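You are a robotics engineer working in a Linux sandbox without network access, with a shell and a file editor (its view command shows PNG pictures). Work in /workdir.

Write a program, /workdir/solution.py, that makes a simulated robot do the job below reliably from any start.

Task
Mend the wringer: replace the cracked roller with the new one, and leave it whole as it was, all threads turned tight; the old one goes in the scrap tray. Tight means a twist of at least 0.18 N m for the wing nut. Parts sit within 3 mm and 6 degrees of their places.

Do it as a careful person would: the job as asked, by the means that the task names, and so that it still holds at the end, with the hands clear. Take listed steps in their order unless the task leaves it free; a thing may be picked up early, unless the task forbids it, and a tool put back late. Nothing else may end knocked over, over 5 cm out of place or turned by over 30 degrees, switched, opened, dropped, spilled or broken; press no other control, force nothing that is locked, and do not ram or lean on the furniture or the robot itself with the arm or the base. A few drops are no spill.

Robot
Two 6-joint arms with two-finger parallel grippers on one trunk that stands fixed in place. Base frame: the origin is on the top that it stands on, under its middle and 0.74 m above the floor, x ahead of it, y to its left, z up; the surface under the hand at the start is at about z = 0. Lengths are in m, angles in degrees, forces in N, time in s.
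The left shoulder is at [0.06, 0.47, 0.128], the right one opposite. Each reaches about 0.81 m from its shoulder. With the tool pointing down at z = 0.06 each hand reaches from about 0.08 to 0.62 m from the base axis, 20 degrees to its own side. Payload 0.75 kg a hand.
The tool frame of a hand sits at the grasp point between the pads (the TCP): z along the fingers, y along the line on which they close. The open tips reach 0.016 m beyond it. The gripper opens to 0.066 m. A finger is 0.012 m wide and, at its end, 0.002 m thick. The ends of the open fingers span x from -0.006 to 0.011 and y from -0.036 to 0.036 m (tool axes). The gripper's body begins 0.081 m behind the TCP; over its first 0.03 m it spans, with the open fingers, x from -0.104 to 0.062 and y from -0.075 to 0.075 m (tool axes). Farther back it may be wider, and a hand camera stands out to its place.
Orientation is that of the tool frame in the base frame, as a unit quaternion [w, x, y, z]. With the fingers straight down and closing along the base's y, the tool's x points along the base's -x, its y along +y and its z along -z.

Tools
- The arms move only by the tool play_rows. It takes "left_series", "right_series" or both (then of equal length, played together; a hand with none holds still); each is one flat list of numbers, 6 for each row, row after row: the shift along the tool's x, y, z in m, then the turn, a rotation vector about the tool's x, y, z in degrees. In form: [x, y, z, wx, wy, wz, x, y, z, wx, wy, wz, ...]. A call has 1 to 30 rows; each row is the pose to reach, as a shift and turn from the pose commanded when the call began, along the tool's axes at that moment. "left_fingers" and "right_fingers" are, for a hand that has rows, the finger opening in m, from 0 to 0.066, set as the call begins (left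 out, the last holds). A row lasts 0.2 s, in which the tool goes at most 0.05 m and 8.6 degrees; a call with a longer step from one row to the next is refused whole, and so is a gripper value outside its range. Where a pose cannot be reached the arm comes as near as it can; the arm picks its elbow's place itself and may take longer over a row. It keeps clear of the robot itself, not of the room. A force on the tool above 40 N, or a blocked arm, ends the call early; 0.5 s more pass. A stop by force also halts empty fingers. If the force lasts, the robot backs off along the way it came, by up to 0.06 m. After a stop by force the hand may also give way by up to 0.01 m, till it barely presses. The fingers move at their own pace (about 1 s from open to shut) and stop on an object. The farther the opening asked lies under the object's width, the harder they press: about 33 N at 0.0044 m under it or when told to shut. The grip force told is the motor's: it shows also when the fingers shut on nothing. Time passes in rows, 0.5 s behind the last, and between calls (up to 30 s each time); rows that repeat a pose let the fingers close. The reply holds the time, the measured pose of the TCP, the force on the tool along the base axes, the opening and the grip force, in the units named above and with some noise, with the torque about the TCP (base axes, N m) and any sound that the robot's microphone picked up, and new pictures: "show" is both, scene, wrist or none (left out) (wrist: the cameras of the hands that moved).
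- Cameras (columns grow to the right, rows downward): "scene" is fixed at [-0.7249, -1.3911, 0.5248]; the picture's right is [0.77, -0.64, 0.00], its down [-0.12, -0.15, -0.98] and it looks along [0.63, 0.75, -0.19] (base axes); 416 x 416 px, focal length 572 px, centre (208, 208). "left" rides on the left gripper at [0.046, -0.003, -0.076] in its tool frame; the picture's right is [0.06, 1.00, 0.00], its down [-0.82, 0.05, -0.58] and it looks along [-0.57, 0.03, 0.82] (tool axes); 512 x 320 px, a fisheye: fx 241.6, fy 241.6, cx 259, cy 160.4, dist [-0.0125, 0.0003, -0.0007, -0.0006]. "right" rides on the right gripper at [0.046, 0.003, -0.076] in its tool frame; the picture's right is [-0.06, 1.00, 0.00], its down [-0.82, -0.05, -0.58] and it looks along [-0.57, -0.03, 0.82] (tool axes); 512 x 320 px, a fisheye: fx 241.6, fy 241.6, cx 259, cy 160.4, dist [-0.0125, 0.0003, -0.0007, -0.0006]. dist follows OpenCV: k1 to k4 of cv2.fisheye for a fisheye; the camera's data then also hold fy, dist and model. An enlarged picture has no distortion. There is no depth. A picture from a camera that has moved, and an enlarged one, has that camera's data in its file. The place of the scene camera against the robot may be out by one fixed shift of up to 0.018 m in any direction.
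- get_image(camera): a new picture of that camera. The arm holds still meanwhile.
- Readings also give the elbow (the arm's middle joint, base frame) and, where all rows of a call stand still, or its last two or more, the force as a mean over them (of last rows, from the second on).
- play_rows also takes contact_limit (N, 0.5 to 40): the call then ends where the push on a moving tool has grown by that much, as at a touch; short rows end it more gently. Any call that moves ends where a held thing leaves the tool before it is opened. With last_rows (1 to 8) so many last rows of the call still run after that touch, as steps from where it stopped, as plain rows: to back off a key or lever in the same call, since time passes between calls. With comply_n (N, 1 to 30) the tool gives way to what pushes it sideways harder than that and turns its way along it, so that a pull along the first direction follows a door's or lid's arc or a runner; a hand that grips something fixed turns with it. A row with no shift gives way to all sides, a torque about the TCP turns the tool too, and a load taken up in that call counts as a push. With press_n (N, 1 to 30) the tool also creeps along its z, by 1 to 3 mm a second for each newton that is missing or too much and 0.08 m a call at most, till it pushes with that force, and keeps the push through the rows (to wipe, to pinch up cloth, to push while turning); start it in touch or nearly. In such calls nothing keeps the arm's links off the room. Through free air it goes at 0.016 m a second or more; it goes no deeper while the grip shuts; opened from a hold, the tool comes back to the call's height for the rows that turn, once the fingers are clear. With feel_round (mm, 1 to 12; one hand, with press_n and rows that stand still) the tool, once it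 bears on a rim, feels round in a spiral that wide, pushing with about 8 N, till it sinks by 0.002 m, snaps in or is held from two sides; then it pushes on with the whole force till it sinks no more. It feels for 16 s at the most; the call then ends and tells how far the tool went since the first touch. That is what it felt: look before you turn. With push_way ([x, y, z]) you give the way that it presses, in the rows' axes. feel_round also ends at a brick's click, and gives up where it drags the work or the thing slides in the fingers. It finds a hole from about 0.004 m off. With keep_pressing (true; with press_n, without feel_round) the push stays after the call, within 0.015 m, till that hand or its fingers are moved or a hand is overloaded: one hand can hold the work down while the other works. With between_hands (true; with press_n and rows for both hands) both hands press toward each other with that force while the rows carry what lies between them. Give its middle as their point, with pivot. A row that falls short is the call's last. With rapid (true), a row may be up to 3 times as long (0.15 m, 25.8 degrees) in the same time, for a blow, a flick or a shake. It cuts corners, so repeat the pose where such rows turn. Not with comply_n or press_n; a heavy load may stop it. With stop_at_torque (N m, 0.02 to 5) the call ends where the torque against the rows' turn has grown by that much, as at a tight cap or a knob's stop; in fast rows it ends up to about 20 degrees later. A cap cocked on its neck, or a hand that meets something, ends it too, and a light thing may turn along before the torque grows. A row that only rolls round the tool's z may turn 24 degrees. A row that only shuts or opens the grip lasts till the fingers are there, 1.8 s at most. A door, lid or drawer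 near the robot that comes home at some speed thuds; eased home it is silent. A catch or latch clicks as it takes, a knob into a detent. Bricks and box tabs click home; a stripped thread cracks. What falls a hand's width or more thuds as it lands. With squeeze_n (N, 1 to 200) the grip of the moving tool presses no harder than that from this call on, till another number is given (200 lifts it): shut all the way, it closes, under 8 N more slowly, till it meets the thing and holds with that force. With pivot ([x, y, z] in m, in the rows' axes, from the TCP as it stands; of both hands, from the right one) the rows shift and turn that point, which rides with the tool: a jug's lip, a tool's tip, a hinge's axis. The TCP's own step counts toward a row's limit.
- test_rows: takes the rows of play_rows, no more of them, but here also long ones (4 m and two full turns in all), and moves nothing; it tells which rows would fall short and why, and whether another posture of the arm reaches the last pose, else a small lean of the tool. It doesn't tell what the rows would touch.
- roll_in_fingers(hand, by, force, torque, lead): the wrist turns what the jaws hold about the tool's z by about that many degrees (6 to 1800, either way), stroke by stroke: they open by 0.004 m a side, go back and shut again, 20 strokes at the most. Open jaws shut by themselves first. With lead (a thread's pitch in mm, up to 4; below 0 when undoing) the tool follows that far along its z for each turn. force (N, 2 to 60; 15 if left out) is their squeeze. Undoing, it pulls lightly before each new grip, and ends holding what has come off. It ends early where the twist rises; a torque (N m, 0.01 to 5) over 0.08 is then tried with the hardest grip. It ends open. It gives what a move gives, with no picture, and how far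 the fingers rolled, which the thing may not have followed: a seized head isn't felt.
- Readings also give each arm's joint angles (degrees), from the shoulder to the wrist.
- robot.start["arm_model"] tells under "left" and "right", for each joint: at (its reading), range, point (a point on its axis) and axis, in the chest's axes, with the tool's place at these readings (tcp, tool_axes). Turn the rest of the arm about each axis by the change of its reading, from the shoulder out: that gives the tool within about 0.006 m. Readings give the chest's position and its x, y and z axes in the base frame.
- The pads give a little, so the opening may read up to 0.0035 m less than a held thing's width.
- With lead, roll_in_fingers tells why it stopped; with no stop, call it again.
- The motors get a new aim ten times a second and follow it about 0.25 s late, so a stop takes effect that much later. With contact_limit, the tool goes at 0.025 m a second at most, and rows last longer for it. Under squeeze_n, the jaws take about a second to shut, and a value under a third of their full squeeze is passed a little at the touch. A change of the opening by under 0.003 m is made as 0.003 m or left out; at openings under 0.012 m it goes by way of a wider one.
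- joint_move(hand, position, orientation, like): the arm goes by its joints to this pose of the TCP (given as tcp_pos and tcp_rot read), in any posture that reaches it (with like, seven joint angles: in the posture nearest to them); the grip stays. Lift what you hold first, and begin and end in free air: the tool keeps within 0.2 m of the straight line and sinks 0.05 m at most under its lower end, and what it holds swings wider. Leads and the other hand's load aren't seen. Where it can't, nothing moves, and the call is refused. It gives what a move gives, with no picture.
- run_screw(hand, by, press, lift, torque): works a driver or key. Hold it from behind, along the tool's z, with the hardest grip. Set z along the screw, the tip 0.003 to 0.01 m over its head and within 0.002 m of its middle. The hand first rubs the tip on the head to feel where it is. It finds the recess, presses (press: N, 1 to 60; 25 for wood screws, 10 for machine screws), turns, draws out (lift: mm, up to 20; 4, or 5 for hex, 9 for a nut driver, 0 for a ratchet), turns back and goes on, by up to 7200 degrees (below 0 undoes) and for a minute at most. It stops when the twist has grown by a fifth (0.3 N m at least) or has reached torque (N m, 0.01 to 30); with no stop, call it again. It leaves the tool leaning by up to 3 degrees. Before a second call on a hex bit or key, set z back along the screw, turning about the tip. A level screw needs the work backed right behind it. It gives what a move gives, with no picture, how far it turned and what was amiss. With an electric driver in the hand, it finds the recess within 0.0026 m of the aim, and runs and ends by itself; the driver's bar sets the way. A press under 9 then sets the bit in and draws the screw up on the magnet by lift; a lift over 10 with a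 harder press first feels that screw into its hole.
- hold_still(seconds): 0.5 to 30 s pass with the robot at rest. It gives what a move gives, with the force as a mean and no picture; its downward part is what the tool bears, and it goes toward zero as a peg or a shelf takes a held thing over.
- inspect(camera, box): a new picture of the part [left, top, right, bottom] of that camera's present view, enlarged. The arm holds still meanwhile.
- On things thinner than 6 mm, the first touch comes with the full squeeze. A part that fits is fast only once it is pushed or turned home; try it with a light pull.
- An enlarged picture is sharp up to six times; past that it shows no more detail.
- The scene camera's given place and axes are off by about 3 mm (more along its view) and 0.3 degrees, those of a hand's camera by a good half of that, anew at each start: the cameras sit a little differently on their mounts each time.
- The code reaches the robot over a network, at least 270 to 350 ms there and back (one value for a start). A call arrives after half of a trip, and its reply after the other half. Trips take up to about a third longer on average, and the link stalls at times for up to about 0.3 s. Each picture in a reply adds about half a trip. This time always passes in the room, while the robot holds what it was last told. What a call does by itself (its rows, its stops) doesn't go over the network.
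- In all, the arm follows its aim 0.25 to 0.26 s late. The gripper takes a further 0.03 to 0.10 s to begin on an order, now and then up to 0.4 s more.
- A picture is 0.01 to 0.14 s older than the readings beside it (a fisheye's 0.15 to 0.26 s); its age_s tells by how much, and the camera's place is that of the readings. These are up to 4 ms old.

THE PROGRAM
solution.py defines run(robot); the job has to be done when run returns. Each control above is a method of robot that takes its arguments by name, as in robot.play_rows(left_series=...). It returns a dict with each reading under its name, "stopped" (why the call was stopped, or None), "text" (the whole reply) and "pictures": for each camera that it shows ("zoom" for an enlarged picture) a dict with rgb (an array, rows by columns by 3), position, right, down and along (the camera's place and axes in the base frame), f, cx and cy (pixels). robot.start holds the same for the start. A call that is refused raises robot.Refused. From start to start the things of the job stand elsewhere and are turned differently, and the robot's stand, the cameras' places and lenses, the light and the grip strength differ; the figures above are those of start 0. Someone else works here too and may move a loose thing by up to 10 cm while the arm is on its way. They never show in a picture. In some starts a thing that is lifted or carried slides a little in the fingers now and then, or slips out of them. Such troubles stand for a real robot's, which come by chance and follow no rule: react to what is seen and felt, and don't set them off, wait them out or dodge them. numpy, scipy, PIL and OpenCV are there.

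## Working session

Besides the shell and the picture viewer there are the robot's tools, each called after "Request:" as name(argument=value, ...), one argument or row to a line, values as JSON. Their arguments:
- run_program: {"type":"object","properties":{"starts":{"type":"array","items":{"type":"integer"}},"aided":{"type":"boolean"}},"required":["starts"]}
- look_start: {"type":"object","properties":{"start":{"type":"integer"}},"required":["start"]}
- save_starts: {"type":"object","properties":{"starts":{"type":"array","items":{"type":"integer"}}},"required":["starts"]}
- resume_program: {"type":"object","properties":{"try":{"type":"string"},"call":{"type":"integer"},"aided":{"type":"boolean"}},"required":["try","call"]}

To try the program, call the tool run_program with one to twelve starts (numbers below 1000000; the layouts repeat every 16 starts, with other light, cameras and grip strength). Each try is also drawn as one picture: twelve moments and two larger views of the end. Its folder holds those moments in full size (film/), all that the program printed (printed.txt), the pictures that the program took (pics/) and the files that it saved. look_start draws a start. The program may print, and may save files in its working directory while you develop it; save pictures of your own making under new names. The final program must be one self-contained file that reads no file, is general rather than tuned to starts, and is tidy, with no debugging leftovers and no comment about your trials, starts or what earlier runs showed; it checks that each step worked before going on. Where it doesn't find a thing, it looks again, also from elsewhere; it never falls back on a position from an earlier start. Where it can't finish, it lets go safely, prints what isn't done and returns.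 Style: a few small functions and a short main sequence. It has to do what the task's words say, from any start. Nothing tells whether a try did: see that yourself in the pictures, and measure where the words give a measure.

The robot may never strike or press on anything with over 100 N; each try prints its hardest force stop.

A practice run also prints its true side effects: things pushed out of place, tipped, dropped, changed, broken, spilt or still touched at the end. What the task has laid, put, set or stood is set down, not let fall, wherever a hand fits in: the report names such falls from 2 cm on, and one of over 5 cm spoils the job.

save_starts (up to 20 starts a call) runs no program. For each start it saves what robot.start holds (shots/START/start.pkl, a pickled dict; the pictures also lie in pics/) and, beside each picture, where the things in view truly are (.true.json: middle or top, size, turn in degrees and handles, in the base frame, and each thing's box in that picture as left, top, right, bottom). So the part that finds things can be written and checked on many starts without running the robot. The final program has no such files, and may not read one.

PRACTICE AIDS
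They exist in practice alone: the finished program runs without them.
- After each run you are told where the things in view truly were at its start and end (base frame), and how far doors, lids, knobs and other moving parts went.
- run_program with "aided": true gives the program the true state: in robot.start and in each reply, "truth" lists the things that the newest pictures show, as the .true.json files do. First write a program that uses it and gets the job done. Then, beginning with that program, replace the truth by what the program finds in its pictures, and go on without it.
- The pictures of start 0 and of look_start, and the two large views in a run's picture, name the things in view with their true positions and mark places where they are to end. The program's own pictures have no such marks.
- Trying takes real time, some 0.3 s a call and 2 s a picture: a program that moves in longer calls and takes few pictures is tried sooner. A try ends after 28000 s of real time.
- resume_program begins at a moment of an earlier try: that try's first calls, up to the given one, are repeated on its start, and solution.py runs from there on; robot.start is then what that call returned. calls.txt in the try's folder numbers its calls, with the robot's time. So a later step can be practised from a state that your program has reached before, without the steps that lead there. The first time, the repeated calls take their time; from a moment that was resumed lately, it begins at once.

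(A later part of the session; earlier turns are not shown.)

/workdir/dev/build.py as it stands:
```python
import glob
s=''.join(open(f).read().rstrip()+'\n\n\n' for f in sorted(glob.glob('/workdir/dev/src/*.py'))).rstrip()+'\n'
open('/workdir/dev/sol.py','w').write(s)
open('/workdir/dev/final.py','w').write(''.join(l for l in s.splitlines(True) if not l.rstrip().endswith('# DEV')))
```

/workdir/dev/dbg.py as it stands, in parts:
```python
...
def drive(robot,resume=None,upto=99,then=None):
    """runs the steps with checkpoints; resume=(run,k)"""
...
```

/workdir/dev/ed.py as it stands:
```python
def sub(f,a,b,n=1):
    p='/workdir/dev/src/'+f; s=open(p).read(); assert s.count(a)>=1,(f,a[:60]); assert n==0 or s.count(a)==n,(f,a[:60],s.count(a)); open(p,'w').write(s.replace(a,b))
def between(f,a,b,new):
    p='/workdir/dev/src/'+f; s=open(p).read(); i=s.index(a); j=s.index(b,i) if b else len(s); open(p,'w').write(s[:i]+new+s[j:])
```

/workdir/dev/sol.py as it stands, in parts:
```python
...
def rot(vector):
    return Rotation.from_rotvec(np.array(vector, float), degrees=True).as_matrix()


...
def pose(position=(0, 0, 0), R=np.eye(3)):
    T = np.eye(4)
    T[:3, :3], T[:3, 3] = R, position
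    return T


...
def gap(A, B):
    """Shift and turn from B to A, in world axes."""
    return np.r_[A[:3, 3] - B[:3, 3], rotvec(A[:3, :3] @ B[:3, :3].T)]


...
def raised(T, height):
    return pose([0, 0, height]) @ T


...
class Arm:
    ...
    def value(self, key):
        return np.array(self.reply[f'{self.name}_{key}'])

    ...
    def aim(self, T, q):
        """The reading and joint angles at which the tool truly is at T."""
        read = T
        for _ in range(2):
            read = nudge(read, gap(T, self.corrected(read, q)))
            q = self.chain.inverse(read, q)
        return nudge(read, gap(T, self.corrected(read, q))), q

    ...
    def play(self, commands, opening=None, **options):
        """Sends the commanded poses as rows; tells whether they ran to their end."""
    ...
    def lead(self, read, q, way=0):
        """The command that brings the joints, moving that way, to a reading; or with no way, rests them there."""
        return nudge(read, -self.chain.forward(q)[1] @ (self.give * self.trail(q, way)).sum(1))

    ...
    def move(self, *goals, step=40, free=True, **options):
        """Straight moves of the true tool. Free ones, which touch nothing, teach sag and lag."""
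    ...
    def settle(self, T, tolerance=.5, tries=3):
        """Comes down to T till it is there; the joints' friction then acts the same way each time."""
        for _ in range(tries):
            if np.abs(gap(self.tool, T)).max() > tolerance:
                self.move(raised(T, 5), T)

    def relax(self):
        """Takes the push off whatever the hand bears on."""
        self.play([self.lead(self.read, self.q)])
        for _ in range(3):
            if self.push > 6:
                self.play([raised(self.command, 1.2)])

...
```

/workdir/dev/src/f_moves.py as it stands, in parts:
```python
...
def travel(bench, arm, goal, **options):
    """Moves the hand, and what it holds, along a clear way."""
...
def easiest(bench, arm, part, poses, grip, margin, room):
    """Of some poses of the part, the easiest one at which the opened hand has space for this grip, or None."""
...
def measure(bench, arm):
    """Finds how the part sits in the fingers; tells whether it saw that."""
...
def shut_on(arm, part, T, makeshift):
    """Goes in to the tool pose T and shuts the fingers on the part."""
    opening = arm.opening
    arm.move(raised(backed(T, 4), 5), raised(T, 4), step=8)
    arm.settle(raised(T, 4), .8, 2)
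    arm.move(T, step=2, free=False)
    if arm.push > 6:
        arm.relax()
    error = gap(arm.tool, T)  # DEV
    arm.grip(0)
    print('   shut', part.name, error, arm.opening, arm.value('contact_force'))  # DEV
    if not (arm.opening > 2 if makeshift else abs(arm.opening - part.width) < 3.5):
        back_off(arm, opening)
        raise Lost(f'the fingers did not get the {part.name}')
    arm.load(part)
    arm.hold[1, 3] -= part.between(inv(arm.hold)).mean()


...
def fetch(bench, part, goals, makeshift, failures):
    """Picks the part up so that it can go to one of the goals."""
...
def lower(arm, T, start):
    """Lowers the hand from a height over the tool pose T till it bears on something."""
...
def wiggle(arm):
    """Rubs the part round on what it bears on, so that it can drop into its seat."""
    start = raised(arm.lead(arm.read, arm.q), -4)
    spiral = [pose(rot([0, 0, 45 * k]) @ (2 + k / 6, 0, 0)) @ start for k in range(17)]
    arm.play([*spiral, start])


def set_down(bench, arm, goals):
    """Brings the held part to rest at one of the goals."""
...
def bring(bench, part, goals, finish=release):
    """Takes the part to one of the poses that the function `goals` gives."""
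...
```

```bash
cd /workdir; ls runs/029*; d=$(ls -d runs/029*/* | head -1); ls $d | head -30; cat dev/ev.sh
```

```text
runs/029_start100:
calls.txt
ck_1.pkl
ck_10.pkl
ck_11.pkl
ck_12.pkl
ck_2.pkl
ck_3.pkl
ck_4.pkl
ck_5.pkl
ck_6.pkl
ck_7.pkl
ck_8.pkl
ck_9.pkl
detail.txt
film
film.png
fit_0108.jpg
fit_0151.jpg
fit_0152.jpg
fit_0261.jpg
fit_0262.jpg
fit_0280.jpg
fit_0283.jpg
fit_0291.jpg
fit_0302.jpg
fit_0303.jpg
fit_0306.jpg
fit_0307.jpg
fit_0316.jpg
fit_0325.jpg
fit_0326.jpg
fit_0328.jpg
fit_0329.jpg
fit_0337.jpg
fit_0341.jpg
fit_0368.jpg
fit_0371.jpg
fit_0383.jpg
fit_0387.jpg
fit_0406.jpg
fit_0414.jpg
fit_0417.jpg
fit_0422.jpg
fit_0426.jpg
fit_0439.jpg
fit_0444.jpg
fit_0447.jpg
fit_0455.jpg
fit_0456.jpg
fit_0459.jpg
fit_0460.jpg
fit_0464.jpg
fit_0465.jpg
fit_0477.jpg
fit_0478.jpg
fit_0482.jpg
fit_0483.jpg
fit_0492.jpg
fit_0493.jpg
fit_0497.jpg
fit_0498.jpg
fit_0510.jpg
fit_0511.jpg
fit_0521.jpg
fit_0525.jpg
fit_0527.jpg
fit_0535.jpg
fit_0536.jpg
fit_0539.jpg
fit_0540.jpg
fit_0544.jpg
fit_0545.jpg
fit_0556.jpg
fit_0557.jpg
fit_0561.jpg
fit_0562.jpg
fit_0576.jpg
fit_0579.jpg
fit_0587.jpg
fit_0588.jpg
fit_0590.jpg
fit_0591.jpg
fit_0595.jpg
fit_0596.jpg
fit_0605.jpg
fit_0606.jpg
fit_0609.jpg
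fit_0610.jpg
fit_0623.jpg
fit_0625.jpg
fit_0633.jpg
fit_0636.jpg
fit_0641.jpg
fit_0645.jpg
fit_0657.jpg
fit_0662.jpg
fit_0673.jpg
fit_0674.jpg
fit_0677.jpg
fit_0678.jpg
fit_0682.jpg
fit_0683.jpg
fit_0805.jpg
fit_0806.jpg
fit_0808.jpg
fit_0809.jpg
fit_0813.jpg
fit_0814.jpg
fit_0826.jpg
fit_0827.jpg
fit_0831.jpg
fit_0832.jpg
fit_0844.jpg
fit_0845.jpg
fit_0849.jpg
fit_0850.jpg
fit_0860.jpg
fit_0861.jpg
fit_0872.jpg
fit_0882.jpg
fit_0883.jpg
fit_0885.jpg
fit_0886.jpg
fit_0890.jpg
fit_0891.jpg
fit_0902.jpg
fit_0903.jpg
fit_0907.jpg
fit_0908.jpg
fit_0917.jpg
fit_0918.jpg
fit_0922.jpg
fit_0923.jpg
fit_0932.jpg
fit_0933.jpg
fit_0944.jpg
fit_0952.jpg
fit_0953.jpg
fit_0955.jpg
fit_0956.jpg
fit_0960.jpg
fit_0961.jpg
fit_0973.jpg
fit_0974.jpg
fit_0978.jpg
fit_0979.jpg
fit_0989.jpg
fit_0990.jpg
fit_0994.jpg
fit_0995.jpg
fit_1007.jpg
fit_1008.jpg
fit_1019.jpg
fit_1029.jpg
fit_1030.jpg
fit_1032.jpg
fit_1033.jpg
fit_1035.jpg
fit_1036.jpg
fit_1048.jpg
fit_1049.jpg
fit_1053.jpg
fit_1054.jpg
fit_1066.jpg
fit_1067.jpg
fit_1071.jpg
fit_1072.jpg
fit_1081.jpg
fit_1082.jpg
fit_1093.jpg
fit_1101.jpg
fit_1102.jpg
fit_1104.jpg
fit_1105.jpg
fit_1109.jpg
fit_1110.jpg
fit_1122.jpg
fit_1123.jpg
fit_1127.jpg
fit_1128.jpg
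fit_1140.jpg
fit_1141.jpg
fit_1145.jpg
fit_1146.jpg
fit_1156.jpg
fit_1157.jpg
fit_1169.jpg
fit_1178.jpg
fit_1179.jpg
fit_1181.jpg
fit_1182.jpg
fit_1184.jpg
fit_1185.jpg
fit_1196.jpg
fit_1197.jpg
fit_1200.jpg
fit_1201.jpg
fit_1210.jpg
fit_1211.jpg
fit_1215.jpg
fit_1216.jpg
fit_1225.jpg
fit_1226.jpg
fit_1237.jpg
log.pkl
pics
printed.txt
solution.py
summary.txt

runs/029_start101:
calls.txt
ck_1.pkl
ck_10.pkl
ck_11.pkl
ck_12.pkl
ck_13.pkl
ck_14.pkl
ck_2.pkl
ck_3.pkl
ck_4.pkl
ck_5.pkl
ck_6.pkl
ck_7.pkl
ck_8.pkl
ck_9.pkl
detail.txt
film
film.png
fit_0145.jpg
fit_0146.jpg
fit_0249.jpg
fit_0250.jpg
fit_0267.jpg
fit_0269.jpg
fit_0278.jpg
fit_0288.jpg
fit_0289.jpg
fit_0291.jpg
fit_0292.jpg
fit_0300.jpg
fit_0311.jpg
fit_0312.jpg
fit_0318.jpg
fit_0322.jpg
fit_0348.jpg
fit_0351.jpg
fit_0363.jpg
fit_0367.jpg
fit_0386.jpg
fit_0394.jpg
fit_0397.jpg
fit_0402.jpg
fit_0406.jpg
fit_0418.jpg
fit_0424.jpg
fit_0428.jpg
fit_0434.jpg
fit_0435.jpg
fit_0438.jpg
fit_0439.jpg
fit_0443.jpg
fit_0444.jpg
fit_0457.jpg
fit_0460.jpg
fit_0467.jpg
fit_0468.jpg
fit_0470.jpg
fit_0471.jpg
fit_0475.jpg
fit_0476.jpg
fit_0487.jpg
fit_0489.jpg
fit_0495.jpg
fit_0497.jpg
fit_0502.jpg
fit_0505.jpg
fit_0517.jpg
fit_0521.jpg
fit_0532.jpg
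fit_0533.jpg
fit_0535.jpg
fit_0536.jpg
fit_0540.jpg
fit_0541.jpg
fit_0553.jpg
fit_0554.jpg
fit_0558.jpg
fit_0559.jpg
fit_0568.jpg
fit_0569.jpg
fit_0573.jpg
fit_0574.jpg
fit_0690.jpg
fit_0691.jpg
fit_0693.jpg
fit_0694.jpg
fit_0698.jpg
fit_0699.jpg
fit_0811.jpg
fit_0816.jpg
log.pkl
pics
printed.txt
solution.py
summary.txt

runs/029_start103:
calls.txt
ck_1.pkl
ck_10.pkl
ck_11.pkl
ck_12.pkl
ck_13.pkl
ck_14.pkl
ck_2.pkl
ck_3.pkl
ck_4.pkl
ck_5.pkl
ck_6.pkl
ck_7.pkl
ck_8.pkl
ck_9.pkl
detail.txt
film
film.png
fit_0150.jpg
fit_0151.jpg
fit_0264.jpg
fit_0265.jpg
fit_0285.jpg
fit_0287.jpg
fit_0296.jpg
fit_0307.jpg
fit_0308.jpg
fit_0311.jpg
fit_0312.jpg
fit_0320.jpg
fit_0329.jpg
fit_0330.jpg
fit_0332.jpg
fit_0333.jpg
fit_0341.jpg
fit_0345.jpg
fit_0372.jpg
fit_0375.jpg
fit_0388.jpg
fit_0392.jpg
fit_0411.jpg
fit_0419.jpg
fit_0422.jpg
fit_0427.jpg
fit_0431.jpg
fit_0442.jpg
fit_0450.jpg
fit_0453.jpg
fit_0461.jpg
fit_0462.jpg
fit_0465.jpg
fit_0466.jpg
fit_0470.jpg
fit_0471.jpg
fit_0482.jpg
fit_0483.jpg
fit_0487.jpg
fit_0488.jpg
fit_0499.jpg
fit_0500.jpg
fit_0504.jpg
fit_0505.jpg
fit_0518.jpg
fit_0521.jpg
fit_0529.jpg
fit_0530.jpg
fit_0532.jpg
fit_0533.jpg
fit_0537.jpg
fit_0538.jpg
fit_0549.jpg
fit_0552.jpg
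fit_0559.jpg
fit_0561.jpg
fit_0566.jpg
fit_0570.jpg
fit_0580.jpg
fit_0584.jpg
fit_0594.jpg
fit_0595.jpg
fit_0598.jpg
fit_0599.jpg
fit_0603.jpg
fit_0604.jpg
fit_0616.jpg
fit_0617.jpg
fit_0621.jpg
fit_0622.jpg
fit_0741.jpg
fit_0742.jpg
fit_0745.jpg
fit_0746.jpg
fit_0750.jpg
fit_0751.jpg
fit_0859.jpg
fit_0864.jpg
log.pkl
pics
printed.txt
solution.py
summary.txt

runs/029_start107:
calls.txt
ck_1.pkl
ck_10.pkl
ck_11.pkl
ck_12.pkl
ck_2.pkl
ck_3.pkl
ck_4.pkl
ck_5.pkl
ck_6.pkl
ck_7.pkl
ck_8.pkl
ck_9.pkl
detail.txt
film
film.png
fit_0150.jpg
fit_0151.jpg
fit_0256.jpg
fit_0257.jpg
fit_0275.jpg
fit_0277.jpg
fit_0286.jpg
fit_0297.jpg
fit_0298.jpg
fit_0301.jpg
fit_0302.jpg
fit_0311.jpg
fit_0321.jpg
fit_0322.jpg
fit_0324.jpg
fit_0325.jpg
fit_0333.jpg
fit_0337.jpg
fit_0363.jpg
fit_0366.jpg
fit_0379.jpg
fit_0383.jpg
fit_0403.jpg
fit_0411.jpg
fit_0414.jpg
fit_0419.jpg
fit_0423.jpg
fit_0435.jpg
fit_0440.jpg
fit_0444.jpg
fit_0452.jpg
fit_0453.jpg
fit_0456.jpg
fit_0457.jpg
fit_0461.jpg
fit_0462.jpg
fit_0476.jpg
fit_0479.jpg
fit_0487.jpg
fit_0488.jpg
fit_0490.jpg
fit_0491.jpg
fit_0493.jpg
fit_0494.jpg
fit_0504.jpg
fit_0506.jpg
fit_0512.jpg
fit_0514.jpg
fit_0519.jpg
fit_0523.jpg
fit_0535.jpg
fit_0539.jpg
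fit_0550.jpg
fit_0551.jpg
fit_0554.jpg
fit_0555.jpg
fit_0559.jpg
fit_0560.jpg
fit_0572.jpg
fit_0573.jpg
fit_0577.jpg
fit_0578.jpg
fit_0587.jpg
fit_0588.jpg
fit_0592.jpg
fit_0593.jpg
fit_0606.jpg
fit_0607.jpg
fit_0619.jpg
fit_0629.jpg
fit_0630.jpg
fit_0632.jpg
fit_0633.jpg
fit_0637.jpg
fit_0638.jpg
fit_0755.jpg
fit_0756.jpg
fit_0758.jpg
fit_0759.jpg
fit_0763.jpg
fit_0764.jpg
fit_0773.jpg
fit_0774.jpg
fit_0776.jpg
fit_0777.jpg
fit_0786.jpg
fit_0787.jpg
fit_0791.jpg
fit_0792.jpg
fit_0803.jpg
fit_0804.jpg
fit_0815.jpg
fit_0825.jpg
fit_0826.jpg
fit_0828.jpg
fit_0829.jpg
fit_0833.jpg
fit_0834.jpg
fit_0845.jpg
fit_0846.jpg
fit_0850.jpg
fit_0851.jpg
fit_0861.jpg
fit_0862.jpg
fit_0865.jpg
fit_0866.jpg
fit_0877.jpg
fit_0878.jpg
fit_0889.jpg
fit_0899.jpg
fit_0900.jpg
fit_0902.jpg
fit_0903.jpg
fit_0907.jpg
fit_0908.jpg
fit_0920.jpg
fit_0921.jpg
fit_0923.jpg
fit_0924.jpg
fit_0934.jpg
fit_0935.jpg
fit_0937.jpg
fit_0938.jpg
fit_0950.jpg
fit_0951.jpg
fit_0963.jpg
fit_0973.jpg
fit_0974.jpg
fit_0976.jpg
fit_0977.jpg
fit_0980.jpg
fit_0981.jpg
fit_0992.jpg
fit_0993.jpg
fit_0996.jpg
fit_0997.jpg
fit_1006.jpg
fit_1007.jpg
fit_1009.jpg
fit_1010.jpg
fit_1019.jpg
fit_1020.jpg
fit_1032.jpg
fit_1041.jpg
fit_1042.jpg
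fit_1044.jpg
fit_1045.jpg
fit_1049.jpg
fit_1050.jpg
fit_1061.jpg
fit_1062.jpg
fit_1064.jpg
fit_1065.jpg
fit_1074.jpg
fit_1075.jpg
fit_1079.jpg
fit_1080.jpg
fit_1091.jpg
fit_1092.jpg
fit_1103.jpg
fit_1113.jpg
fit_1114.jpg
fit_1116.jpg
fit_1117.jpg
fit_1121.jpg
fit_1122.jpg
fit_1131.jpg
fit_1132.jpg
fit_1136.jpg
fit_1137.jpg
fit_1147.jpg
fit_1148.jpg
fit_1150.jpg
fit_1151.jpg
fit_1160.jpg
fit_1161.jpg
fit_1172.jpg
log.pkl
pics
printed.txt
solution.py
summary.txt

runs/029_start109:
calls.txt
ck_1.pkl
ck_10.pkl
ck_11.pkl
ck_12.pkl
ck_13.pkl
ck_14.pkl
ck_2.pkl
ck_3.pkl
ck_4.pkl
ck_5.pkl
ck_6.pkl
ck_7.pkl
ck_8.pkl
ck_9.pkl
detail.txt
film
film.png
fit_0117.jpg
fit_0144.jpg
fit_0145.jpg
fit_0262.jpg
fit_0263.jpg
fit_0282.jpg
fit_0284.jpg
fit_0293.jpg
fit_0304.jpg
fit_0305.jpg
fit_0308.jpg
fit_0309.jpg
fit_0317.jpg
fit_0328.jpg
fit_0329.jpg
fit_0331.jpg
fit_0332.jpg
fit_0340.jpg
fit_0344.jpg
fit_0371.jpg
fit_0374.jpg
fit_0387.jpg
fit_0391.jpg
fit_0410.jpg
fit_0418.jpg
fit_0421.jpg
fit_0425.jpg
fit_0426.jpg
fit_0438.jpg
fit_0443.jpg
fit_0446.jpg
fit_0453.jpg
fit_0454.jpg
fit_0457.jpg
fit_0458.jpg
fit_0462.jpg
fit_0463.jpg
fit_0476.jpg
fit_0479.jpg
fit_0487.jpg
fit_0488.jpg
fit_0490.jpg
fit_0491.jpg
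fit_0493.jpg
fit_0494.jpg
fit_0502.jpg
fit_0503.jpg
fit_0507.jpg
fit_0508.jpg
fit_0519.jpg
fit_0520.jpg
fit_0524.jpg
fit_0525.jpg
fit_0538.jpg
fit_0541.jpg
fit_0549.jpg
fit_0551.jpg
fit_0556.jpg
fit_0560.jpg
fit_0572.jpg
fit_0576.jpg
fit_0585.jpg
fit_0586.jpg
fit_0589.jpg
fit_0590.jpg
fit_0594.jpg
fit_0595.jpg
fit_0715.jpg
fit_0716.jpg
fit_0718.jpg
fit_0719.jpg
fit_0723.jpg
fit_0724.jpg
fit_0736.jpg
fit_0737.jpg
fit_0741.jpg
fit_0742.jpg
fit_0753.jpg
fit_0754.jpg
fit_0758.jpg
fit_0759.jpg
fit_0871.jpg
fit_0876.jpg
log.pkl
pics
printed.txt
solution.py
summary.txt

runs/029_start110:
calls.txt
ck_1.pkl
ck_10.pkl
ck_11.pkl
ck_12.pkl
ck_13.pkl
ck_14.pkl
ck_2.pkl
ck_3.pkl
ck_4.pkl
ck_5.pkl
ck_6.pkl
ck_7.pkl
ck_8.pkl
ck_9.pkl
detail.txt
film
film.png
fit_0149.jpg
fit_0150.jpg
fit_0267.jpg
fit_0268.jpg
fit_0288.jpg
fit_0291.jpg
fit_0299.jpg
fit_0310.jpg
fit_0311.jpg
fit_0313.jpg
fit_0314.jpg
fit_0323.jpg
fit_0334.jpg
fit_0335.jpg
fit_0337.jpg
fit_0338.jpg
fit_0347.jpg
fit_0351.jpg
fit_0377.jpg
fit_0380.jpg
fit_0392.jpg
fit_0396.jpg
fit_0415.jpg
fit_0422.jpg
fit_0425.jpg
fit_0430.jpg
fit_0434.jpg
fit_0446.jpg
fit_0456.jpg
fit_0459.jpg
fit_0467.jpg
fit_0468.jpg
fit_0470.jpg
fit_0471.jpg
fit_0475.jpg
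fit_0476.jpg
fit_0487.jpg
fit_0488.jpg
fit_0492.jpg
fit_0493.jpg
fit_0503.jpg
fit_0504.jpg
fit_0508.jpg
fit_0509.jpg
fit_0522.jpg
fit_0525.jpg
fit_0533.jpg
fit_0534.jpg
fit_0536.jpg
fit_0537.jpg
fit_0541.jpg
fit_0542.jpg
fit_0554.jpg
fit_0556.jpg
fit_0564.jpg
fit_0567.jpg
fit_0572.jpg
fit_0575.jpg
fit_0587.jpg
fit_0591.jpg
fit_0594.jpg
fit_0598.jpg
fit_0602.jpg
fit_0612.jpg
fit_0613.jpg
fit_0615.jpg
fit_0616.jpg
fit_0620.jpg
fit_0621.jpg
fit_0631.jpg
fit_0632.jpg
fit_0634.jpg
fit_0635.jpg
fit_0647.jpg
fit_0648.jpg
fit_0652.jpg
fit_0653.jpg
fit_0666.jpg
fit_0667.jpg
fit_0678.jpg
fit_0688.jpg
fit_0689.jpg
fit_0691.jpg
fit_0692.jpg
fit_0696.jpg
fit_0697.jpg
fit_0709.jpg
fit_0710.jpg
fit_0714.jpg
fit_0715.jpg
fit_0724.jpg
fit_0725.jpg
fit_0729.jpg
fit_0730.jpg
fit_0743.jpg
fit_0744.jpg
fit_0755.jpg
fit_0765.jpg
fit_0766.jpg
fit_0768.jpg
fit_0769.jpg
fit_0773.jpg
fit_0774.jpg
fit_0783.jpg
fit_0784.jpg
fit_0788.jpg
fit_0789.jpg
fit_0918.jpg
fit_0919.jpg
fit_0921.jpg
fit_0922.jpg
fit_0926.jpg
fit_0927.jpg
fit_0939.jpg
fit_0940.jpg
fit_0944.jpg
fit_0945.jpg
fit_0957.jpg
fit_0958.jpg
fit_0962.jpg
fit_0963.jpg
fit_0975.jpg
fit_0976.jpg
fit_0987.jpg
fit_0997.jpg
fit_0998.jpg
fit_1000.jpg
fit_1001.jpg
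fit_1005.jpg
fit_1006.jpg
fit_1018.jpg
fit_1019.jpg
fit_1022.jpg
fit_1023.jpg
fit_1032.jpg
fit_1033.jpg
fit_1036.jpg
fit_1037.jpg
fit_1148.jpg
fit_1153.jpg
log.pkl
pics
printed.txt
solution.py
summary.txt

runs/029_start111:
calls.txt
ck_1.pkl
ck_10.pkl
ck_11.pkl
ck_12.pkl
ck_13.pkl
ck_14.pkl
ck_2.pkl
ck_3.pkl
ck_4.pkl
ck_5.pkl
ck_6.pkl
ck_7.pkl
ck_8.pkl
ck_9.pkl
detail.txt
film
film.png
fit_0135.jpg
fit_0136.jpg
fit_0246.jpg
fit_0247.jpg
fit_0266.jpg
fit_0269.jpg
fit_0278.jpg
fit_0286.jpg
fit_0287.jpg
fit_0290.jpg
fit_0291.jpg
fit_0299.jpg
fit_0309.jpg
fit_0310.jpg
fit_0313.jpg
fit_0314.jpg
fit_0322.jpg
fit_0326.jpg
fit_0353.jpg
fit_0356.jpg
fit_0369.jpg
fit_0373.jpg
fit_0392.jpg
fit_0398.jpg
fit_0401.jpg
fit_0404.jpg
fit_0408.jpg
fit_0418.jpg
fit_0423.jpg
fit_0426.jpg
fit_0434.jpg
fit_0435.jpg
fit_0438.jpg
fit_0439.jpg
fit_0442.jpg
fit_0443.jpg
fit_0453.jpg
fit_0456.jpg
fit_0462.jpg
fit_0463.jpg
fit_0466.jpg
fit_0467.jpg
fit_0471.jpg
fit_0472.jpg
fit_0485.jpg
fit_0488.jpg
fit_0494.jpg
fit_0497.jpg
fit_0502.jpg
fit_0506.jpg
fit_0518.jpg
fit_0522.jpg
fit_0533.jpg
fit_0534.jpg
fit_0537.jpg
fit_0538.jpg
fit_0540.jpg
fit_0541.jpg
fit_0550.jpg
fit_0551.jpg
fit_0555.jpg
fit_0556.jpg
fit_0669.jpg
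fit_0670.jpg
fit_0672.jpg
fit_0673.jpg
fit_0677.jpg
fit_0678.jpg
fit_0787.jpg
fit_0792.jpg
log.pkl
pics
printed.txt
solution.py
summary.txt

runs/029_start98:
calls.txt
ck_1.pkl
ck_10.pkl
ck_11.pkl
ck_12.pkl
ck_13.pkl
ck_14.pkl
ck_2.pkl
ck_3.pkl
ck_4.pkl
ck_5.pkl
ck_6.pkl
ck_7.pkl
ck_8.pkl
ck_9.pkl
detail.txt
film
film.png
fit_0158.jpg
fit_0159.jpg
fit_0261.jpg
fit_0262.jpg
fit_0281.jpg
fit_0284.jpg
fit_0292.jpg
fit_0303.jpg
fit_0304.jpg
fit_0307.jpg
fit_0308.jpg
fit_0317.jpg
fit_0327.jpg
fit_0328.jpg
fit_0330.jpg
fit_0331.jpg
fit_0339.jpg
fit_0343.jpg
fit_0369.jpg
fit_0372.jpg
fit_0385.jpg
fit_0389.jpg
fit_0408.jpg
fit_0416.jpg
fit_0419.jpg
fit_0424.jpg
fit_0428.jpg
fit_0440.jpg
fit_0446.jpg
fit_0449.jpg
fit_0457.jpg
fit_0458.jpg
fit_0461.jpg
fit_0462.jpg
fit_0466.jpg
fit_0467.jpg
fit_0480.jpg
fit_0483.jpg
fit_0491.jpg
fit_0492.jpg
fit_0494.jpg
fit_0495.jpg
fit_0499.jpg
fit_0500.jpg
fit_0511.jpg
fit_0512.jpg
fit_0516.jpg
fit_0517.jpg
fit_0527.jpg
fit_0530.jpg
fit_0538.jpg
fit_0541.jpg
fit_0546.jpg
fit_0550.jpg
fit_0562.jpg
fit_0566.jpg
fit_0575.jpg
fit_0576.jpg
fit_0579.jpg
fit_0580.jpg
fit_0584.jpg
fit_0585.jpg
fit_0711.jpg
fit_0712.jpg
fit_0714.jpg
fit_0715.jpg
fit_0719.jpg
fit_0720.jpg
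fit_0732.jpg
fit_0733.jpg
fit_0737.jpg
fit_0738.jpg
fit_0748.jpg
fit_0749.jpg
fit_0753.jpg
fit_0754.jpg
fit_0766.jpg
fit_0767.jpg
fit_0778.jpg
fit_0780.jpg
fit_0784.jpg
fit_0788.jpg
fit_0797.jpg
fit_0798.jpg
fit_0800.jpg
fit_0801.jpg
fit_0813.jpg
fit_0823.jpg
fit_0824.jpg
fit_0826.jpg
fit_0827.jpg
fit_0829.jpg
fit_0830.jpg
fit_0839.jpg
fit_0840.jpg
fit_0842.jpg
fit_0843.jpg
fit_0852.jpg
fit_0853.jpg
fit_0857.jpg
fit_0858.jpg
fit_0870.jpg
fit_0871.jpg
fit_0882.jpg
fit_0892.jpg
fit_0893.jpg
fit_0895.jpg
fit_0896.jpg
fit_0900.jpg
fit_0901.jpg
fit_0913.jpg
fit_0914.jpg
fit_0918.jpg
fit_0919.jpg
fit_0928.jpg
fit_0929.jpg
fit_0932.jpg
fit_0933.jpg
fit_0942.jpg
fit_0943.jpg
fit_0954.jpg
fit_0963.jpg
fit_0964.jpg
fit_0966.jpg
fit_0967.jpg
fit_0971.jpg
fit_0972.jpg
fit_0984.jpg
fit_0985.jpg
fit_0989.jpg
fit_0990.jpg
fit_1002.jpg
fit_1003.jpg
fit_1006.jpg
fit_1007.jpg
fit_1016.jpg
fit_1017.jpg
fit_1028.jpg
fit_1037.jpg
fit_1038.jpg
fit_1040.jpg
fit_1041.jpg
fit_1045.jpg
fit_1046.jpg
fit_1056.jpg
fit_1057.jpg
fit_1059.jpg
fit_1060.jpg
fit_1069.jpg
fit_1070.jpg
fit_1073.jpg
fit_1074.jpg
fit_1183.jpg
fit_1188.jpg
log.pkl
pics
printed.txt
solution.py
summary.txt
runs/029_start100/calls.txt
#!/bin/bash
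# ev.sh run [from-step] : compact events
awk -v k="${2:-1}" '/^## /{s=$2} s>=k' /workdir/runs/$1/detail.txt | grep -E "^##|^DROP|^the|^no |^!!|plan|set down|STOP|search|shut|^sol\." | sed -E 's/\(the readings.*//; s/ +/ /g; s/(\.[0-9])[0-9]+/\1/g; s/\[ /[/g; s/(left|right) (wing )?//' | awk '/^!!/{printf " @%s",$4; next} {if($0!=p) printf "\n%s",substr($0,1,125); p=$0}'
echo
```

```bash
cd /workdir; awk '/^## 11/{s=1} s' runs/029_start100/detail.txt | grep -E "bias|lower|stuck|wiggled|set down|^the" | head -40 | cut -c1-150
```

```text
  bias left wing nut [-0.33  1.97  0.  ]
   lower 5.4 [-0.7   0.37 -0.58] [-1.2  1.3 -1.3]
   lower 0.0 [ 0.47 -0.67  0.05] [-0.7 -0.4 -1.7]
   lower -3.0 [ 0.24 -0.79  1.75] [ 2.4 -2.9  3.9]
   lower -5.0 [ 0.21 -0.8   3.68] [ 1.5 -2.2  5.5]
   lower -7.0 [ 0.19 -0.81  5.68] [-0.1  1.5  3.3]
  set down left wing nut [-0.01  1.   -1.32 -0.59 -0.33 -0.09] stretch 475 tilt 0
  bias right wing nut [1.24 1.57 0.  ]
   lower 5.4 [0.29 1.21 1.27] [-0.2  1.3 -0.8]
   lower 0.0 [0.25 1.01 4.58] [-0.1  0.5  3.3]
   lower -3.0 [0.3  0.93 7.47] [-1.5 -2.1  7.8]
  stuck right wing nut [1.77 2.81 4.5 ]
  wiggled [2.07 2.29 4.62] [-1.4 -0.5  1.8]
   lower 0.0 [0.69 0.63 4.4 ] [1.1 0.4 3.7]
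   lower -3.0 [0.65 0.54 7.39] [0.5 0.  7. ]
  set down right wing nut [ 2.07  2.36  4.42  0.95 -0.5   0.16] stretch 462 tilt 0
the right wing nut did not go home
   lower 5.4 [ 1.36 -0.33  1.38] [ 0.  -1.   0.3]
   lower 0.0 [1.31 0.1  4.8 ] [1.1 1.3 5.3]
   lower -3.0 [1.47 0.31 7.76] [ 1.  -1.2  9. ]
  stuck right wing nut [2.91 2.05 4.81]
  wiggled [3.57 2.42 5.11] [-1.5 -1.8 -0.3]
   lower 0.0 [2.14 0.62 4.96] [-0.4 -0.7  3.4]
   lower -3.0 [2.1  0.63 7.93] [-0.8 -2.1  5.7]
  set down right wing nut [ 3.59  2.45  4.98  0.97 -0.75 -0.16] stretch 461 tilt 1
the right wing nut did not go home
   lower 5.4 [-0.59 -0.45 -0.4 ] [-2.5 -3.2 -2.4]
   lower 0.0 [0.08 0.37 4.93] [-2.3 -2.4  2.6]
   lower -3.0 [0.25 0.59 7.9 ] [-2.  -1.5 10.6]
  stuck right wing nut [1.68 2.4  4.96]
  wiggled [2.75 3.42 4.9 ] [-1.  -3.5  2.2]
   lower 0.0 [1.42 1.6  4.65] [1.1 1.3 5.1]
   lower -3.0 [1.49 1.62 7.66] [ 0.5 -0.8  8.8]
  set down right wing nut [ 2.98  3.51  4.72  1.23 -0.79 -0.04] stretch 461 tilt 0
the right wing nut did not go home
   lower 0.0 [0.4  0.06 0.6 ] [ 0.7 -2.8  7.5]
   lower -3.0 [0.49 0.06 3.59] [ 0.4 -4.  16.1]
  set down right wing nut [ 0.55  0.08  0.6   0.07 -0.17  0.04] stretch 265 tilt 1
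   lower 5.4 [0.53 0.16 0.89] [-0.2  0.2 -0.5]
   lower 0.0 [1.1  0.58 4.79] [-0.2  0.5  6.4]
```

```bash
cd /workdir; grep -n "" runs/029_start100/calls.txt | sed -n '684,700p' | cut -c1-220; cat dev/rec.py
```

```text
684:684 1399.9 s play_rows
685:685 1402.1 s play_rows
686:686 1404.4 s play_rows
687:687 1406.2 s play_rows
688:688 1408.1 s play_rows
689:689 1409.9 s play_rows
690:690 1411.8 s play_rows
691:691 1413.6 s play_rows
692:692 1414.7 s play_rows
693:693 1417.9 s play_rows
694:694 1419.2 s play_rows
695:695 1420.2 s play_rows
696:696 1421.8 s play_rows
697:697 1424.5 s play_rows
698:698 1424.9 s get_image
699:699 1426.9 s play_rows
700:700 1429.1 s play_rows
"""dev only: wraps the robot, logs each call and reply (pictures as png bytes)"""
import pickle, cv2, numpy as np
def pack(r):
    r=dict(r); P={}
    for c,p in r.get('pictures',{}).items():
        p=dict(p); p['png']=cv2.imencode('.jpg',p.pop('rgb')[...,::-1],[cv2.IMWRITE_JPEG_QUALITY,97,cv2.IMWRITE_JPEG_SAMPLING_FACTOR,cv2.IMWRITE_JPEG_SAMPLING_FACTOR_444])[1].tobytes(); P[c]=p
    r['pictures']=P; return r
def unpack(r):
    for c,p in r.get('pictures',{}).items():
        if 'png' in p: p['rgb']=cv2.imdecode(np.frombuffer(p.pop('png'),np.uint8),1)[...,::-1].copy()
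    return r
class Rec:
    def __init__(s,robot):
        s.r=robot; s.start=robot.start; s.Refused=robot.Refused; s.f=open('log.pkl','wb'); s.n=0; s.tag=''
        s.put('start',{},robot.start)
    def put(s,name,kw,r):
        pickle.dump(dict(n=s.n,name=name,kw=kw,tag=s.tag,r=pack(r)),s.f); s.f.flush()
    def __getattr__(s,name):
        def call(**kw):
            s.n+=1
            try: r=getattr(s.r,name)(**kw)
            except s.Refused as e:
                s.put(name,kw,{'refused':str(e)}); raise
            s.put(name,kw,r); return r
        return call
def load(run,pics=True):
    import glob
    d=run if '/' in run else sorted(glob.glob(f'/workdir/runs/{run}*'))[-1]
    f=open(d+'/log.pkl','rb'); out=[]
    while True:
        try: e=pickle.load(f)
        except Exception: break
        if pics: unpack(e['r'])
        out.append(e)
    return out
class _P(pickle.Pickler):
    def persistent_id(s,o): return 'robot' if isinstance(o,Rec) else None
def checkpoint(robot,name,state):
    with open(f'ck_{name}.pkl','wb') as f: _P(f).dump((robot.n,state))
    print(f'== checkpoint {name} at call {robot.n}',flush=True)
def restore(robot,run,name):
    import glob
    class U(pickle.Unpickler):
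        def persistent_load(s,p): return robot
    d=sorted(glob.glob(f'/workdir/runs/{run}*'))[0]
    robot.n,state=U(open(f'{d}/ck_{name}.pkl','rb')).load(); return state
def scene_zoom(robot,pic,X,name,half=36):
    d=np.array(X)-pic['position']; z=d@pic['along']; u=np.round([pic['cx']+pic['f']*(d@pic['right'])/z, pic['cy']+pic['f']*(d@pic['down'])/z])
    r=robot.inspect(camera='scene', box=[int(u[0]-half),int(u[1]-half),int(u[0]+half),int(u[1]+half)])
    cv2.imwrite(name+'.png', r['pictures']['zoom']['rgb'][..., ::-1])
```

```bash
cd /workdir; cat > dev/e17.py <<'E'
from ed import *
between('f_moves.py','def wiggle(arm):','def set_down(','''def probe(arm, aim):
    """Lifts a part that has landed beside its seat, and lowers it at places round the aim till it goes in."""
    x, y, _ = gap(aim, arm.part.T)[:3]
    for turn in (0, 180, 60, 240, 300, 120):
        height = gap(arm.part.T, aim)[2]
        if height > 1.5:
            print('  stuck', arm.part.name, gap(arm.part.T, aim)[:3])  # DEV
            T = pose(rot([0, 0, np.degrees(np.arctan2(y, x)) + turn]) @ (2, 0, 0)) @ aim @ inv(arm.hold)
            arm.move(raised(arm.tool, 8), step=5, free=False)
            arm.move(raised(T, height + 8), raised(T, height + 3), step=5)
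            arm.settle(raised(T, height + 3), .6, 2)
            lower(arm, T, height + 3)


''')
between('f_moves.py','    if fitting and part.small and gap(part.T, goal)[2] > 1.5:','    print(\'  set down\'','''    if fitting and part.small:
        probe(arm, aim)
    elif fitting:
        measure(bench, arm)
''')
E
cd dev; python3 e17.py && python3 build.py; grep -n "checkpoint" ../runs/029_start100/detail.txt ../runs/029_start107/detail.txt | cut -c1-90 | grep -E "checkpoint (8|11) "
cat > exp17.py <<'E'
from dbg import *
def trial(b,arm,part,goal,aim,method):
    entrance=part.depth+part.seat[2,3]-goal[2,3]
    above=raised(aim,entrance+14)@inv(arm.hold)
    travel(b,arm,above); measure(b,arm)
    above=raised(aim,entrance+14)@inv(arm.hold)
    arm.settle(raised(above,-7),.6)
    n=DEV.robot.n
    lower(arm,aim@inv(arm.hold),entrance+7)
    first=gap(part.T,goal)[:3]
    if first[2]>1.5:
        if method=='feel':
            arm.relax(); c=arm.command
            arm.play([arm.command],press_n=5,feel_round=4)
            print('    ',arm.reply['text'][:400].replace('\n',' '))
            arm.command=arm.lead(arm.read,arm.q)
        else: probe(arm,aim)
    print('R',part.name,method,gap(aim,goal)[:2],first,'->',gap(part.T,goal),arm.value('contact_force'),DEV.robot.n-n)
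    arm.move(raised(arm.tool,entrance+10),step=5,free=False)
    T=raised(arm.tool,6); arm.move(T); print('  after',gap(arm.tool,T)[:3])
def exp(parts,goals,r):
    def then(b):
        for part in parts(b):
            G=goals(b,part); arm=fetch(b,part,G,False,0)
            goal=easiest(b,arm,part,G,inv(arm.hold),3,26)
            for method in ('peck','feel'):
                for k in range(6):
                    trial(b,arm,part,goal,pose(rot([0,0,60*k])@(r,0,0)+(0,np.sign(goal[1,3])*part.chamfer,0))@goal,method)
            bring(b,part,parking)
    return then
E
cat > ../solution.py <<'E'
import sys; sys.path.insert(0,'/workdir/dev')
from exp17 import *
def run(robot):
    drive(robot,resume=('029_start100',11),upto=11,then=exp(lambda b:b.nuts,on_stud,3))
E
```

```text
../runs/029_start100/detail.txt:363:== checkpoint 8 at call 444
../runs/029_start100/detail.txt:568:== checkpoint 11 at call 662
../runs/029_start107/detail.txt:358:== checkpoint 8 at call 440
../runs/029_start107/detail.txt:446:== checkpoint 11 at call 539
```

Request:
resume_program(
  try="029_start100",
  call=662,
  aided=true,
)

```text
start 100: the program ran to its end; ended at 2740 s after 637 calls; force stops 0; side effects: none; picture: runs/030_start100/film.png
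truly, at the start (base frame, m): new roller middle [0.14, 0.133, 0.023], turned 45.0 degrees; pressure bar middle [0.26, -0.01, 0.165], turned -90.0 degrees; sprung bearing middle [0.26, -0.142, 0.13], turned -90.0 degrees; wing nut middle [0.26, 0.15, 0.184], turned -90.0 degrees; wing nut middle [0.26, -0.17, 0.184], turned -90.0 degrees; cracked roller middle [0.26, -0.01, 0.102], turned -90.0 degrees; scrap top [0.31, -0.34, 0.004], turned -90.0 degrees; wringer handwheel middle [0.26, -0.04, 0.057], turned to 0.0 degrees (shut 0.0, open 360.0); wringer leaflet middle [0.508, 0.092, 0.133], turned -79.0 degrees; scrap tray middle [0.31, -0.34, 0.015], turned -90.0 degrees; roller cradle middle [0.195, 0.255, 0.021], turned 15.0 degrees
truly, at the end (base frame, m): new roller middle [0.26, -0.011, 0.102], turned -90.0 degrees; pressure bar middle [0.26, -0.009, 0.165], turned -90.0 degrees; sprung bearing middle [0.26, 0.121, 0.13], turned -91.0 degrees; sprung bearing middle [0.26, -0.141, 0.13], turned -89.0 degrees; wing nut middle [0.271, 0.382, 0.011], turned 107.0 degrees; wing nut middle [0.098, -0.228, 0.011], turned 88.0 degrees; cracked roller middle [0.312, -0.339, 0.027], turned -180.0 degrees; scrap top [0.31, -0.34, 0.004], turned -90.0 degrees; scrap tray middle [0.31, -0.34, 0.015], turned -90.0 degrees; roller cradle middle [0.195, 0.256, 0.021], turned 16.0 degrees; wringer handwheel middle [0.26, -0.04, 0.057], turned to 0.0 degrees (shut 0.0, open 360.0); wringer leaflet middle [0.508, 0.092, 0.133], turned -79.0 degrees
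truly, parts that move: wringer handwheel turns from 0 (shut) to 360 (open) degrees: 0 at the start, 0 to 0 on the way, 0 at the end
reached step 11 calls 1299 real 1470 s cpu 31
the left wing nut did not stay where it was put @ 1004 | R right wing nut peck [3. 0.] [ 2.31 -0.01  3.7 ] -> [ 0.54 -0.23 -0.01  0.51 -0.34  0.16] [-2.5 -2.   2.1] 16 | R right wing nut peck [1.5 2.6] [2.09 2.73 4.62] -> [ 2.85  1.36  3.81  0.61 -0.43  0.02] [ 0.6 -0.2 10. ] 38 | R right wing nut peck [-1.5  2.6] [-0.89  3.43  4.68] -> [-0.19 -0.2   0.58  0.39 -0.54 -0.04] [ 1.  -1.2  9.1] 20 | R right wing nut peck [-3.  0.] [-1.86  1.05  4.56] -> [-0.13 -0.13  0.22  0.53 -0.42 -0.04] [-0.8 -2.8  2.8] 36 | R right wing nut peck [-1.5 -2.6] [ 0.17 -0.22  0.71] -> [ 0.17 -0.22  0.71  0.98 -0.56 -0.  ] [1.8 2.3 7.6] 4 | R right wing nut peck [ 1.5 -2.6] [ 3.01 -1.15  4.37] -> [-0.12 -0.33  0.49  0.59 -0.53  0.03] [-0.8 -0.9  4. ] 30 | R right wing nut feel [3. 0.] [3.59 1.01 4.57] -> [ 0.06  0.43  0.47  0.79 -1.43 -0.97] [ 0.4  0.2 -0.2] 5 | R right wing nut feel [1.5 2.6] [2.21 4.42 4.62] -> [13.14 -2.63  1.1   1.92 -1.47  0.09] [3.6 3.9 8.2] 5 | R right wing nut feel [-1.5  2.6] [-0.43  4.41  4.52] -> [ 0.41 -0.41  1.49  1.89 -1.22  0.94] [-1.2 -1.6 -2.3] 5 | R right wing nut feel [-3.  0.] [-1.65  1.45  4.02] -> [-3.32 14.49 -6.88  2.27 -0.88  0.48] [ 0.1 -2.2 -1.6] 5 | R right wing nut feel [-1.5 -2.6] [-0.03 -0.21 -0.25] -> [-0.03 -0.21 -0.25  0.8  -0.4   0.04] [2.9 3.  7.2] 4 | R right wing nut feel [ 1.5 -2.6] [ 2.28 -1.75  4.36] -> [-0.17  0.26  0.11 -0.1  -0.92 -0.7 ] [-2.6  0.  -3.1] 5
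```

```bash
cd /workdir; grep -E "^R " runs/030_start100/detail.txt | cut -c1-170; echo; grep -E "^the|^!!|plan|search|set down" runs/030_start100/detail.txt | cut -c1-150
```

```text
R left wing nut peck [3. 0.] [ 3.46 -2.05  2.05] -> [ 2.28 -1.89  1.93 -0.37 -0.26  0.13] [0.4 0.2 3.5] 36
R left wing nut peck [1.5 2.6] [1.33 1.97 2.2 ] -> [-0.39  0.36 -1.46 -0.81 -0.4  -0.14] [ 0.8 -2.8  7.4] 39
R left wing nut peck [-1.5  2.6] [-0.46  1.76  2.52] -> [-0.69  0.19 -0.99 -0.9  -0.36 -0.02] [-0.4 -0.3  5.6] 15
R left wing nut peck [-3.  0.] [-2.08 -0.98  2.21] -> [-3.04 -2.42  2.04 -0.56 -0.32  0.19] [ 0.8 -0.1  3.4] 39
R left wing nut peck [-1.5 -2.6] [-0.4  -4.11  2.53] -> [-2.1  -5.86  2.95 -0.87 -0.64 -0.13] [ 2.1 -3.2  8.7] 34
R left wing nut peck [ 1.5 -2.6] [ 3.18 -2.95  2.92] -> [ 3.47 -5.09  2.73 -0.63 -0.48  0.13] [-0.4  0.5  4.1] 35
R left wing nut feel [3. 0.] [ 3.06 -1.16  3.04] -> [-0.04  0.42 -0.76 -2.19 -1.52  0.38] [ 0.5 -0.5  0.5] 5
R left wing nut feel [1.5 2.6] [2.01 0.81 2.53] -> [-0.36  0.22 -1.27 -1.43 -0.72  0.4 ] [ 0.4 -0.1 -1.2] 5
R left wing nut feel [-1.5  2.6] [-0.81  3.36  2.22] -> [ 0.4   0.81 -1.9  -1.3   0.55 -1.63] [-13.3   7.5   9.8] 5
R left wing nut feel [-3.  0.] [-1.52  0.42  2.88] -> [ 0.65  1.32 -1.1  -0.95 -0.56 -0.66] [ 1.  -0.8  0.4] 5
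R left wing nut feel [-1.5 -2.6] [-1.3  -3.18  2.48] -> [ -9.51 -10.96  -2.56  -1.54  -0.59  -0.2 ] [ 0.5 -0.6 -0.5] 5
R left wing nut feel [ 1.5 -2.6] [ 1.85 -4.41  2.12] -> [ -9.81 -10.13  -3.7   -1.97  -0.91  -0.24] [ 0.2 -0.7 -0.4] 5
R right wing nut peck [3. 0.] [ 2.31 -0.01  3.7 ] -> [ 0.54 -0.23 -0.01  0.51 -0.34  0.16] [-2.5 -2.   2.1] 16
R right wing nut peck [1.5 2.6] [2.09 2.73 4.62] -> [ 2.85  1.36  3.81  0.61 -0.43  0.02] [ 0.6 -0.2 10. ] 38
R right wing nut peck [-1.5  2.6] [-0.89  3.43  4.68] -> [-0.19 -0.2   0.58  0.39 -0.54 -0.04] [ 1.  -1.2  9.1] 20
R right wing nut peck [-3.  0.] [-1.86  1.05  4.56] -> [-0.13 -0.13  0.22  0.53 -0.42 -0.04] [-0.8 -2.8  2.8] 36
R right wing nut peck [-1.5 -2.6] [ 0.17 -0.22  0.71] -> [ 0.17 -0.22  0.71  0.98 -0.56 -0.  ] [1.8 2.3 7.6] 4
R right wing nut peck [ 1.5 -2.6] [ 3.01 -1.15  4.37] -> [-0.12 -0.33  0.49  0.59 -0.53  0.03] [-0.8 -0.9  4. ] 30
R right wing nut feel [3. 0.] [3.59 1.01 4.57] -> [ 0.06  0.43  0.47  0.79 -1.43 -0.97] [ 0.4  0.2 -0.2] 5
R right wing nut feel [1.5 2.6] [2.21 4.42 4.62] -> [13.14 -2.63  1.1   1.92 -1.47  0.09] [3.6 3.9 8.2] 5
R right wing nut feel [-1.5  2.6] [-0.43  4.41  4.52] -> [ 0.41 -0.41  1.49  1.89 -1.22  0.94] [-1.2 -1.6 -2.3] 5
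R right wing nut feel [-3.  0.] [-1.65  1.45  4.02] -> [-3.32 14.49 -6.88  2.27 -0.88  0.48] [ 0.1 -2.2 -1.6] 5
R right wing nut feel [-1.5 -2.6] [-0.03 -0.21 -0.25] -> [-0.03 -0.21 -0.25  0.8  -0.4   0.04] [2.9 3.  7.2] 4
R right wing nut feel [ 1.5 -2.6] [ 2.28 -1.75  4.36] -> [-0.17  0.26  0.11 -0.1  -0.92 -0.7 ] [-2.6  0.  -3.1] 5

  plan left wing nut left False 3 26 tilt 0 [ 0.  1. 17.] [-9.  9.]
  set down left wing nut [ 1.6  -0.58 -1.96 -0.06 -0.42 -0.1 ] stretch 257 tilt 1
the left wing nut did not stay where it was put
!! at call 1004
   search left wing nut 35.741679546236995 [ 11.32 392.27  -0.04] [-0.  0.  1.] 17.586932948123497
  plan right wing nut right False 3 26 tilt 0 [ 0.  1. 17.] [-9.  9.]
  set down right wing nut [-0.35  1.4   0.03  0.22  0.11  0.1 ] stretch 267 tilt 1
```

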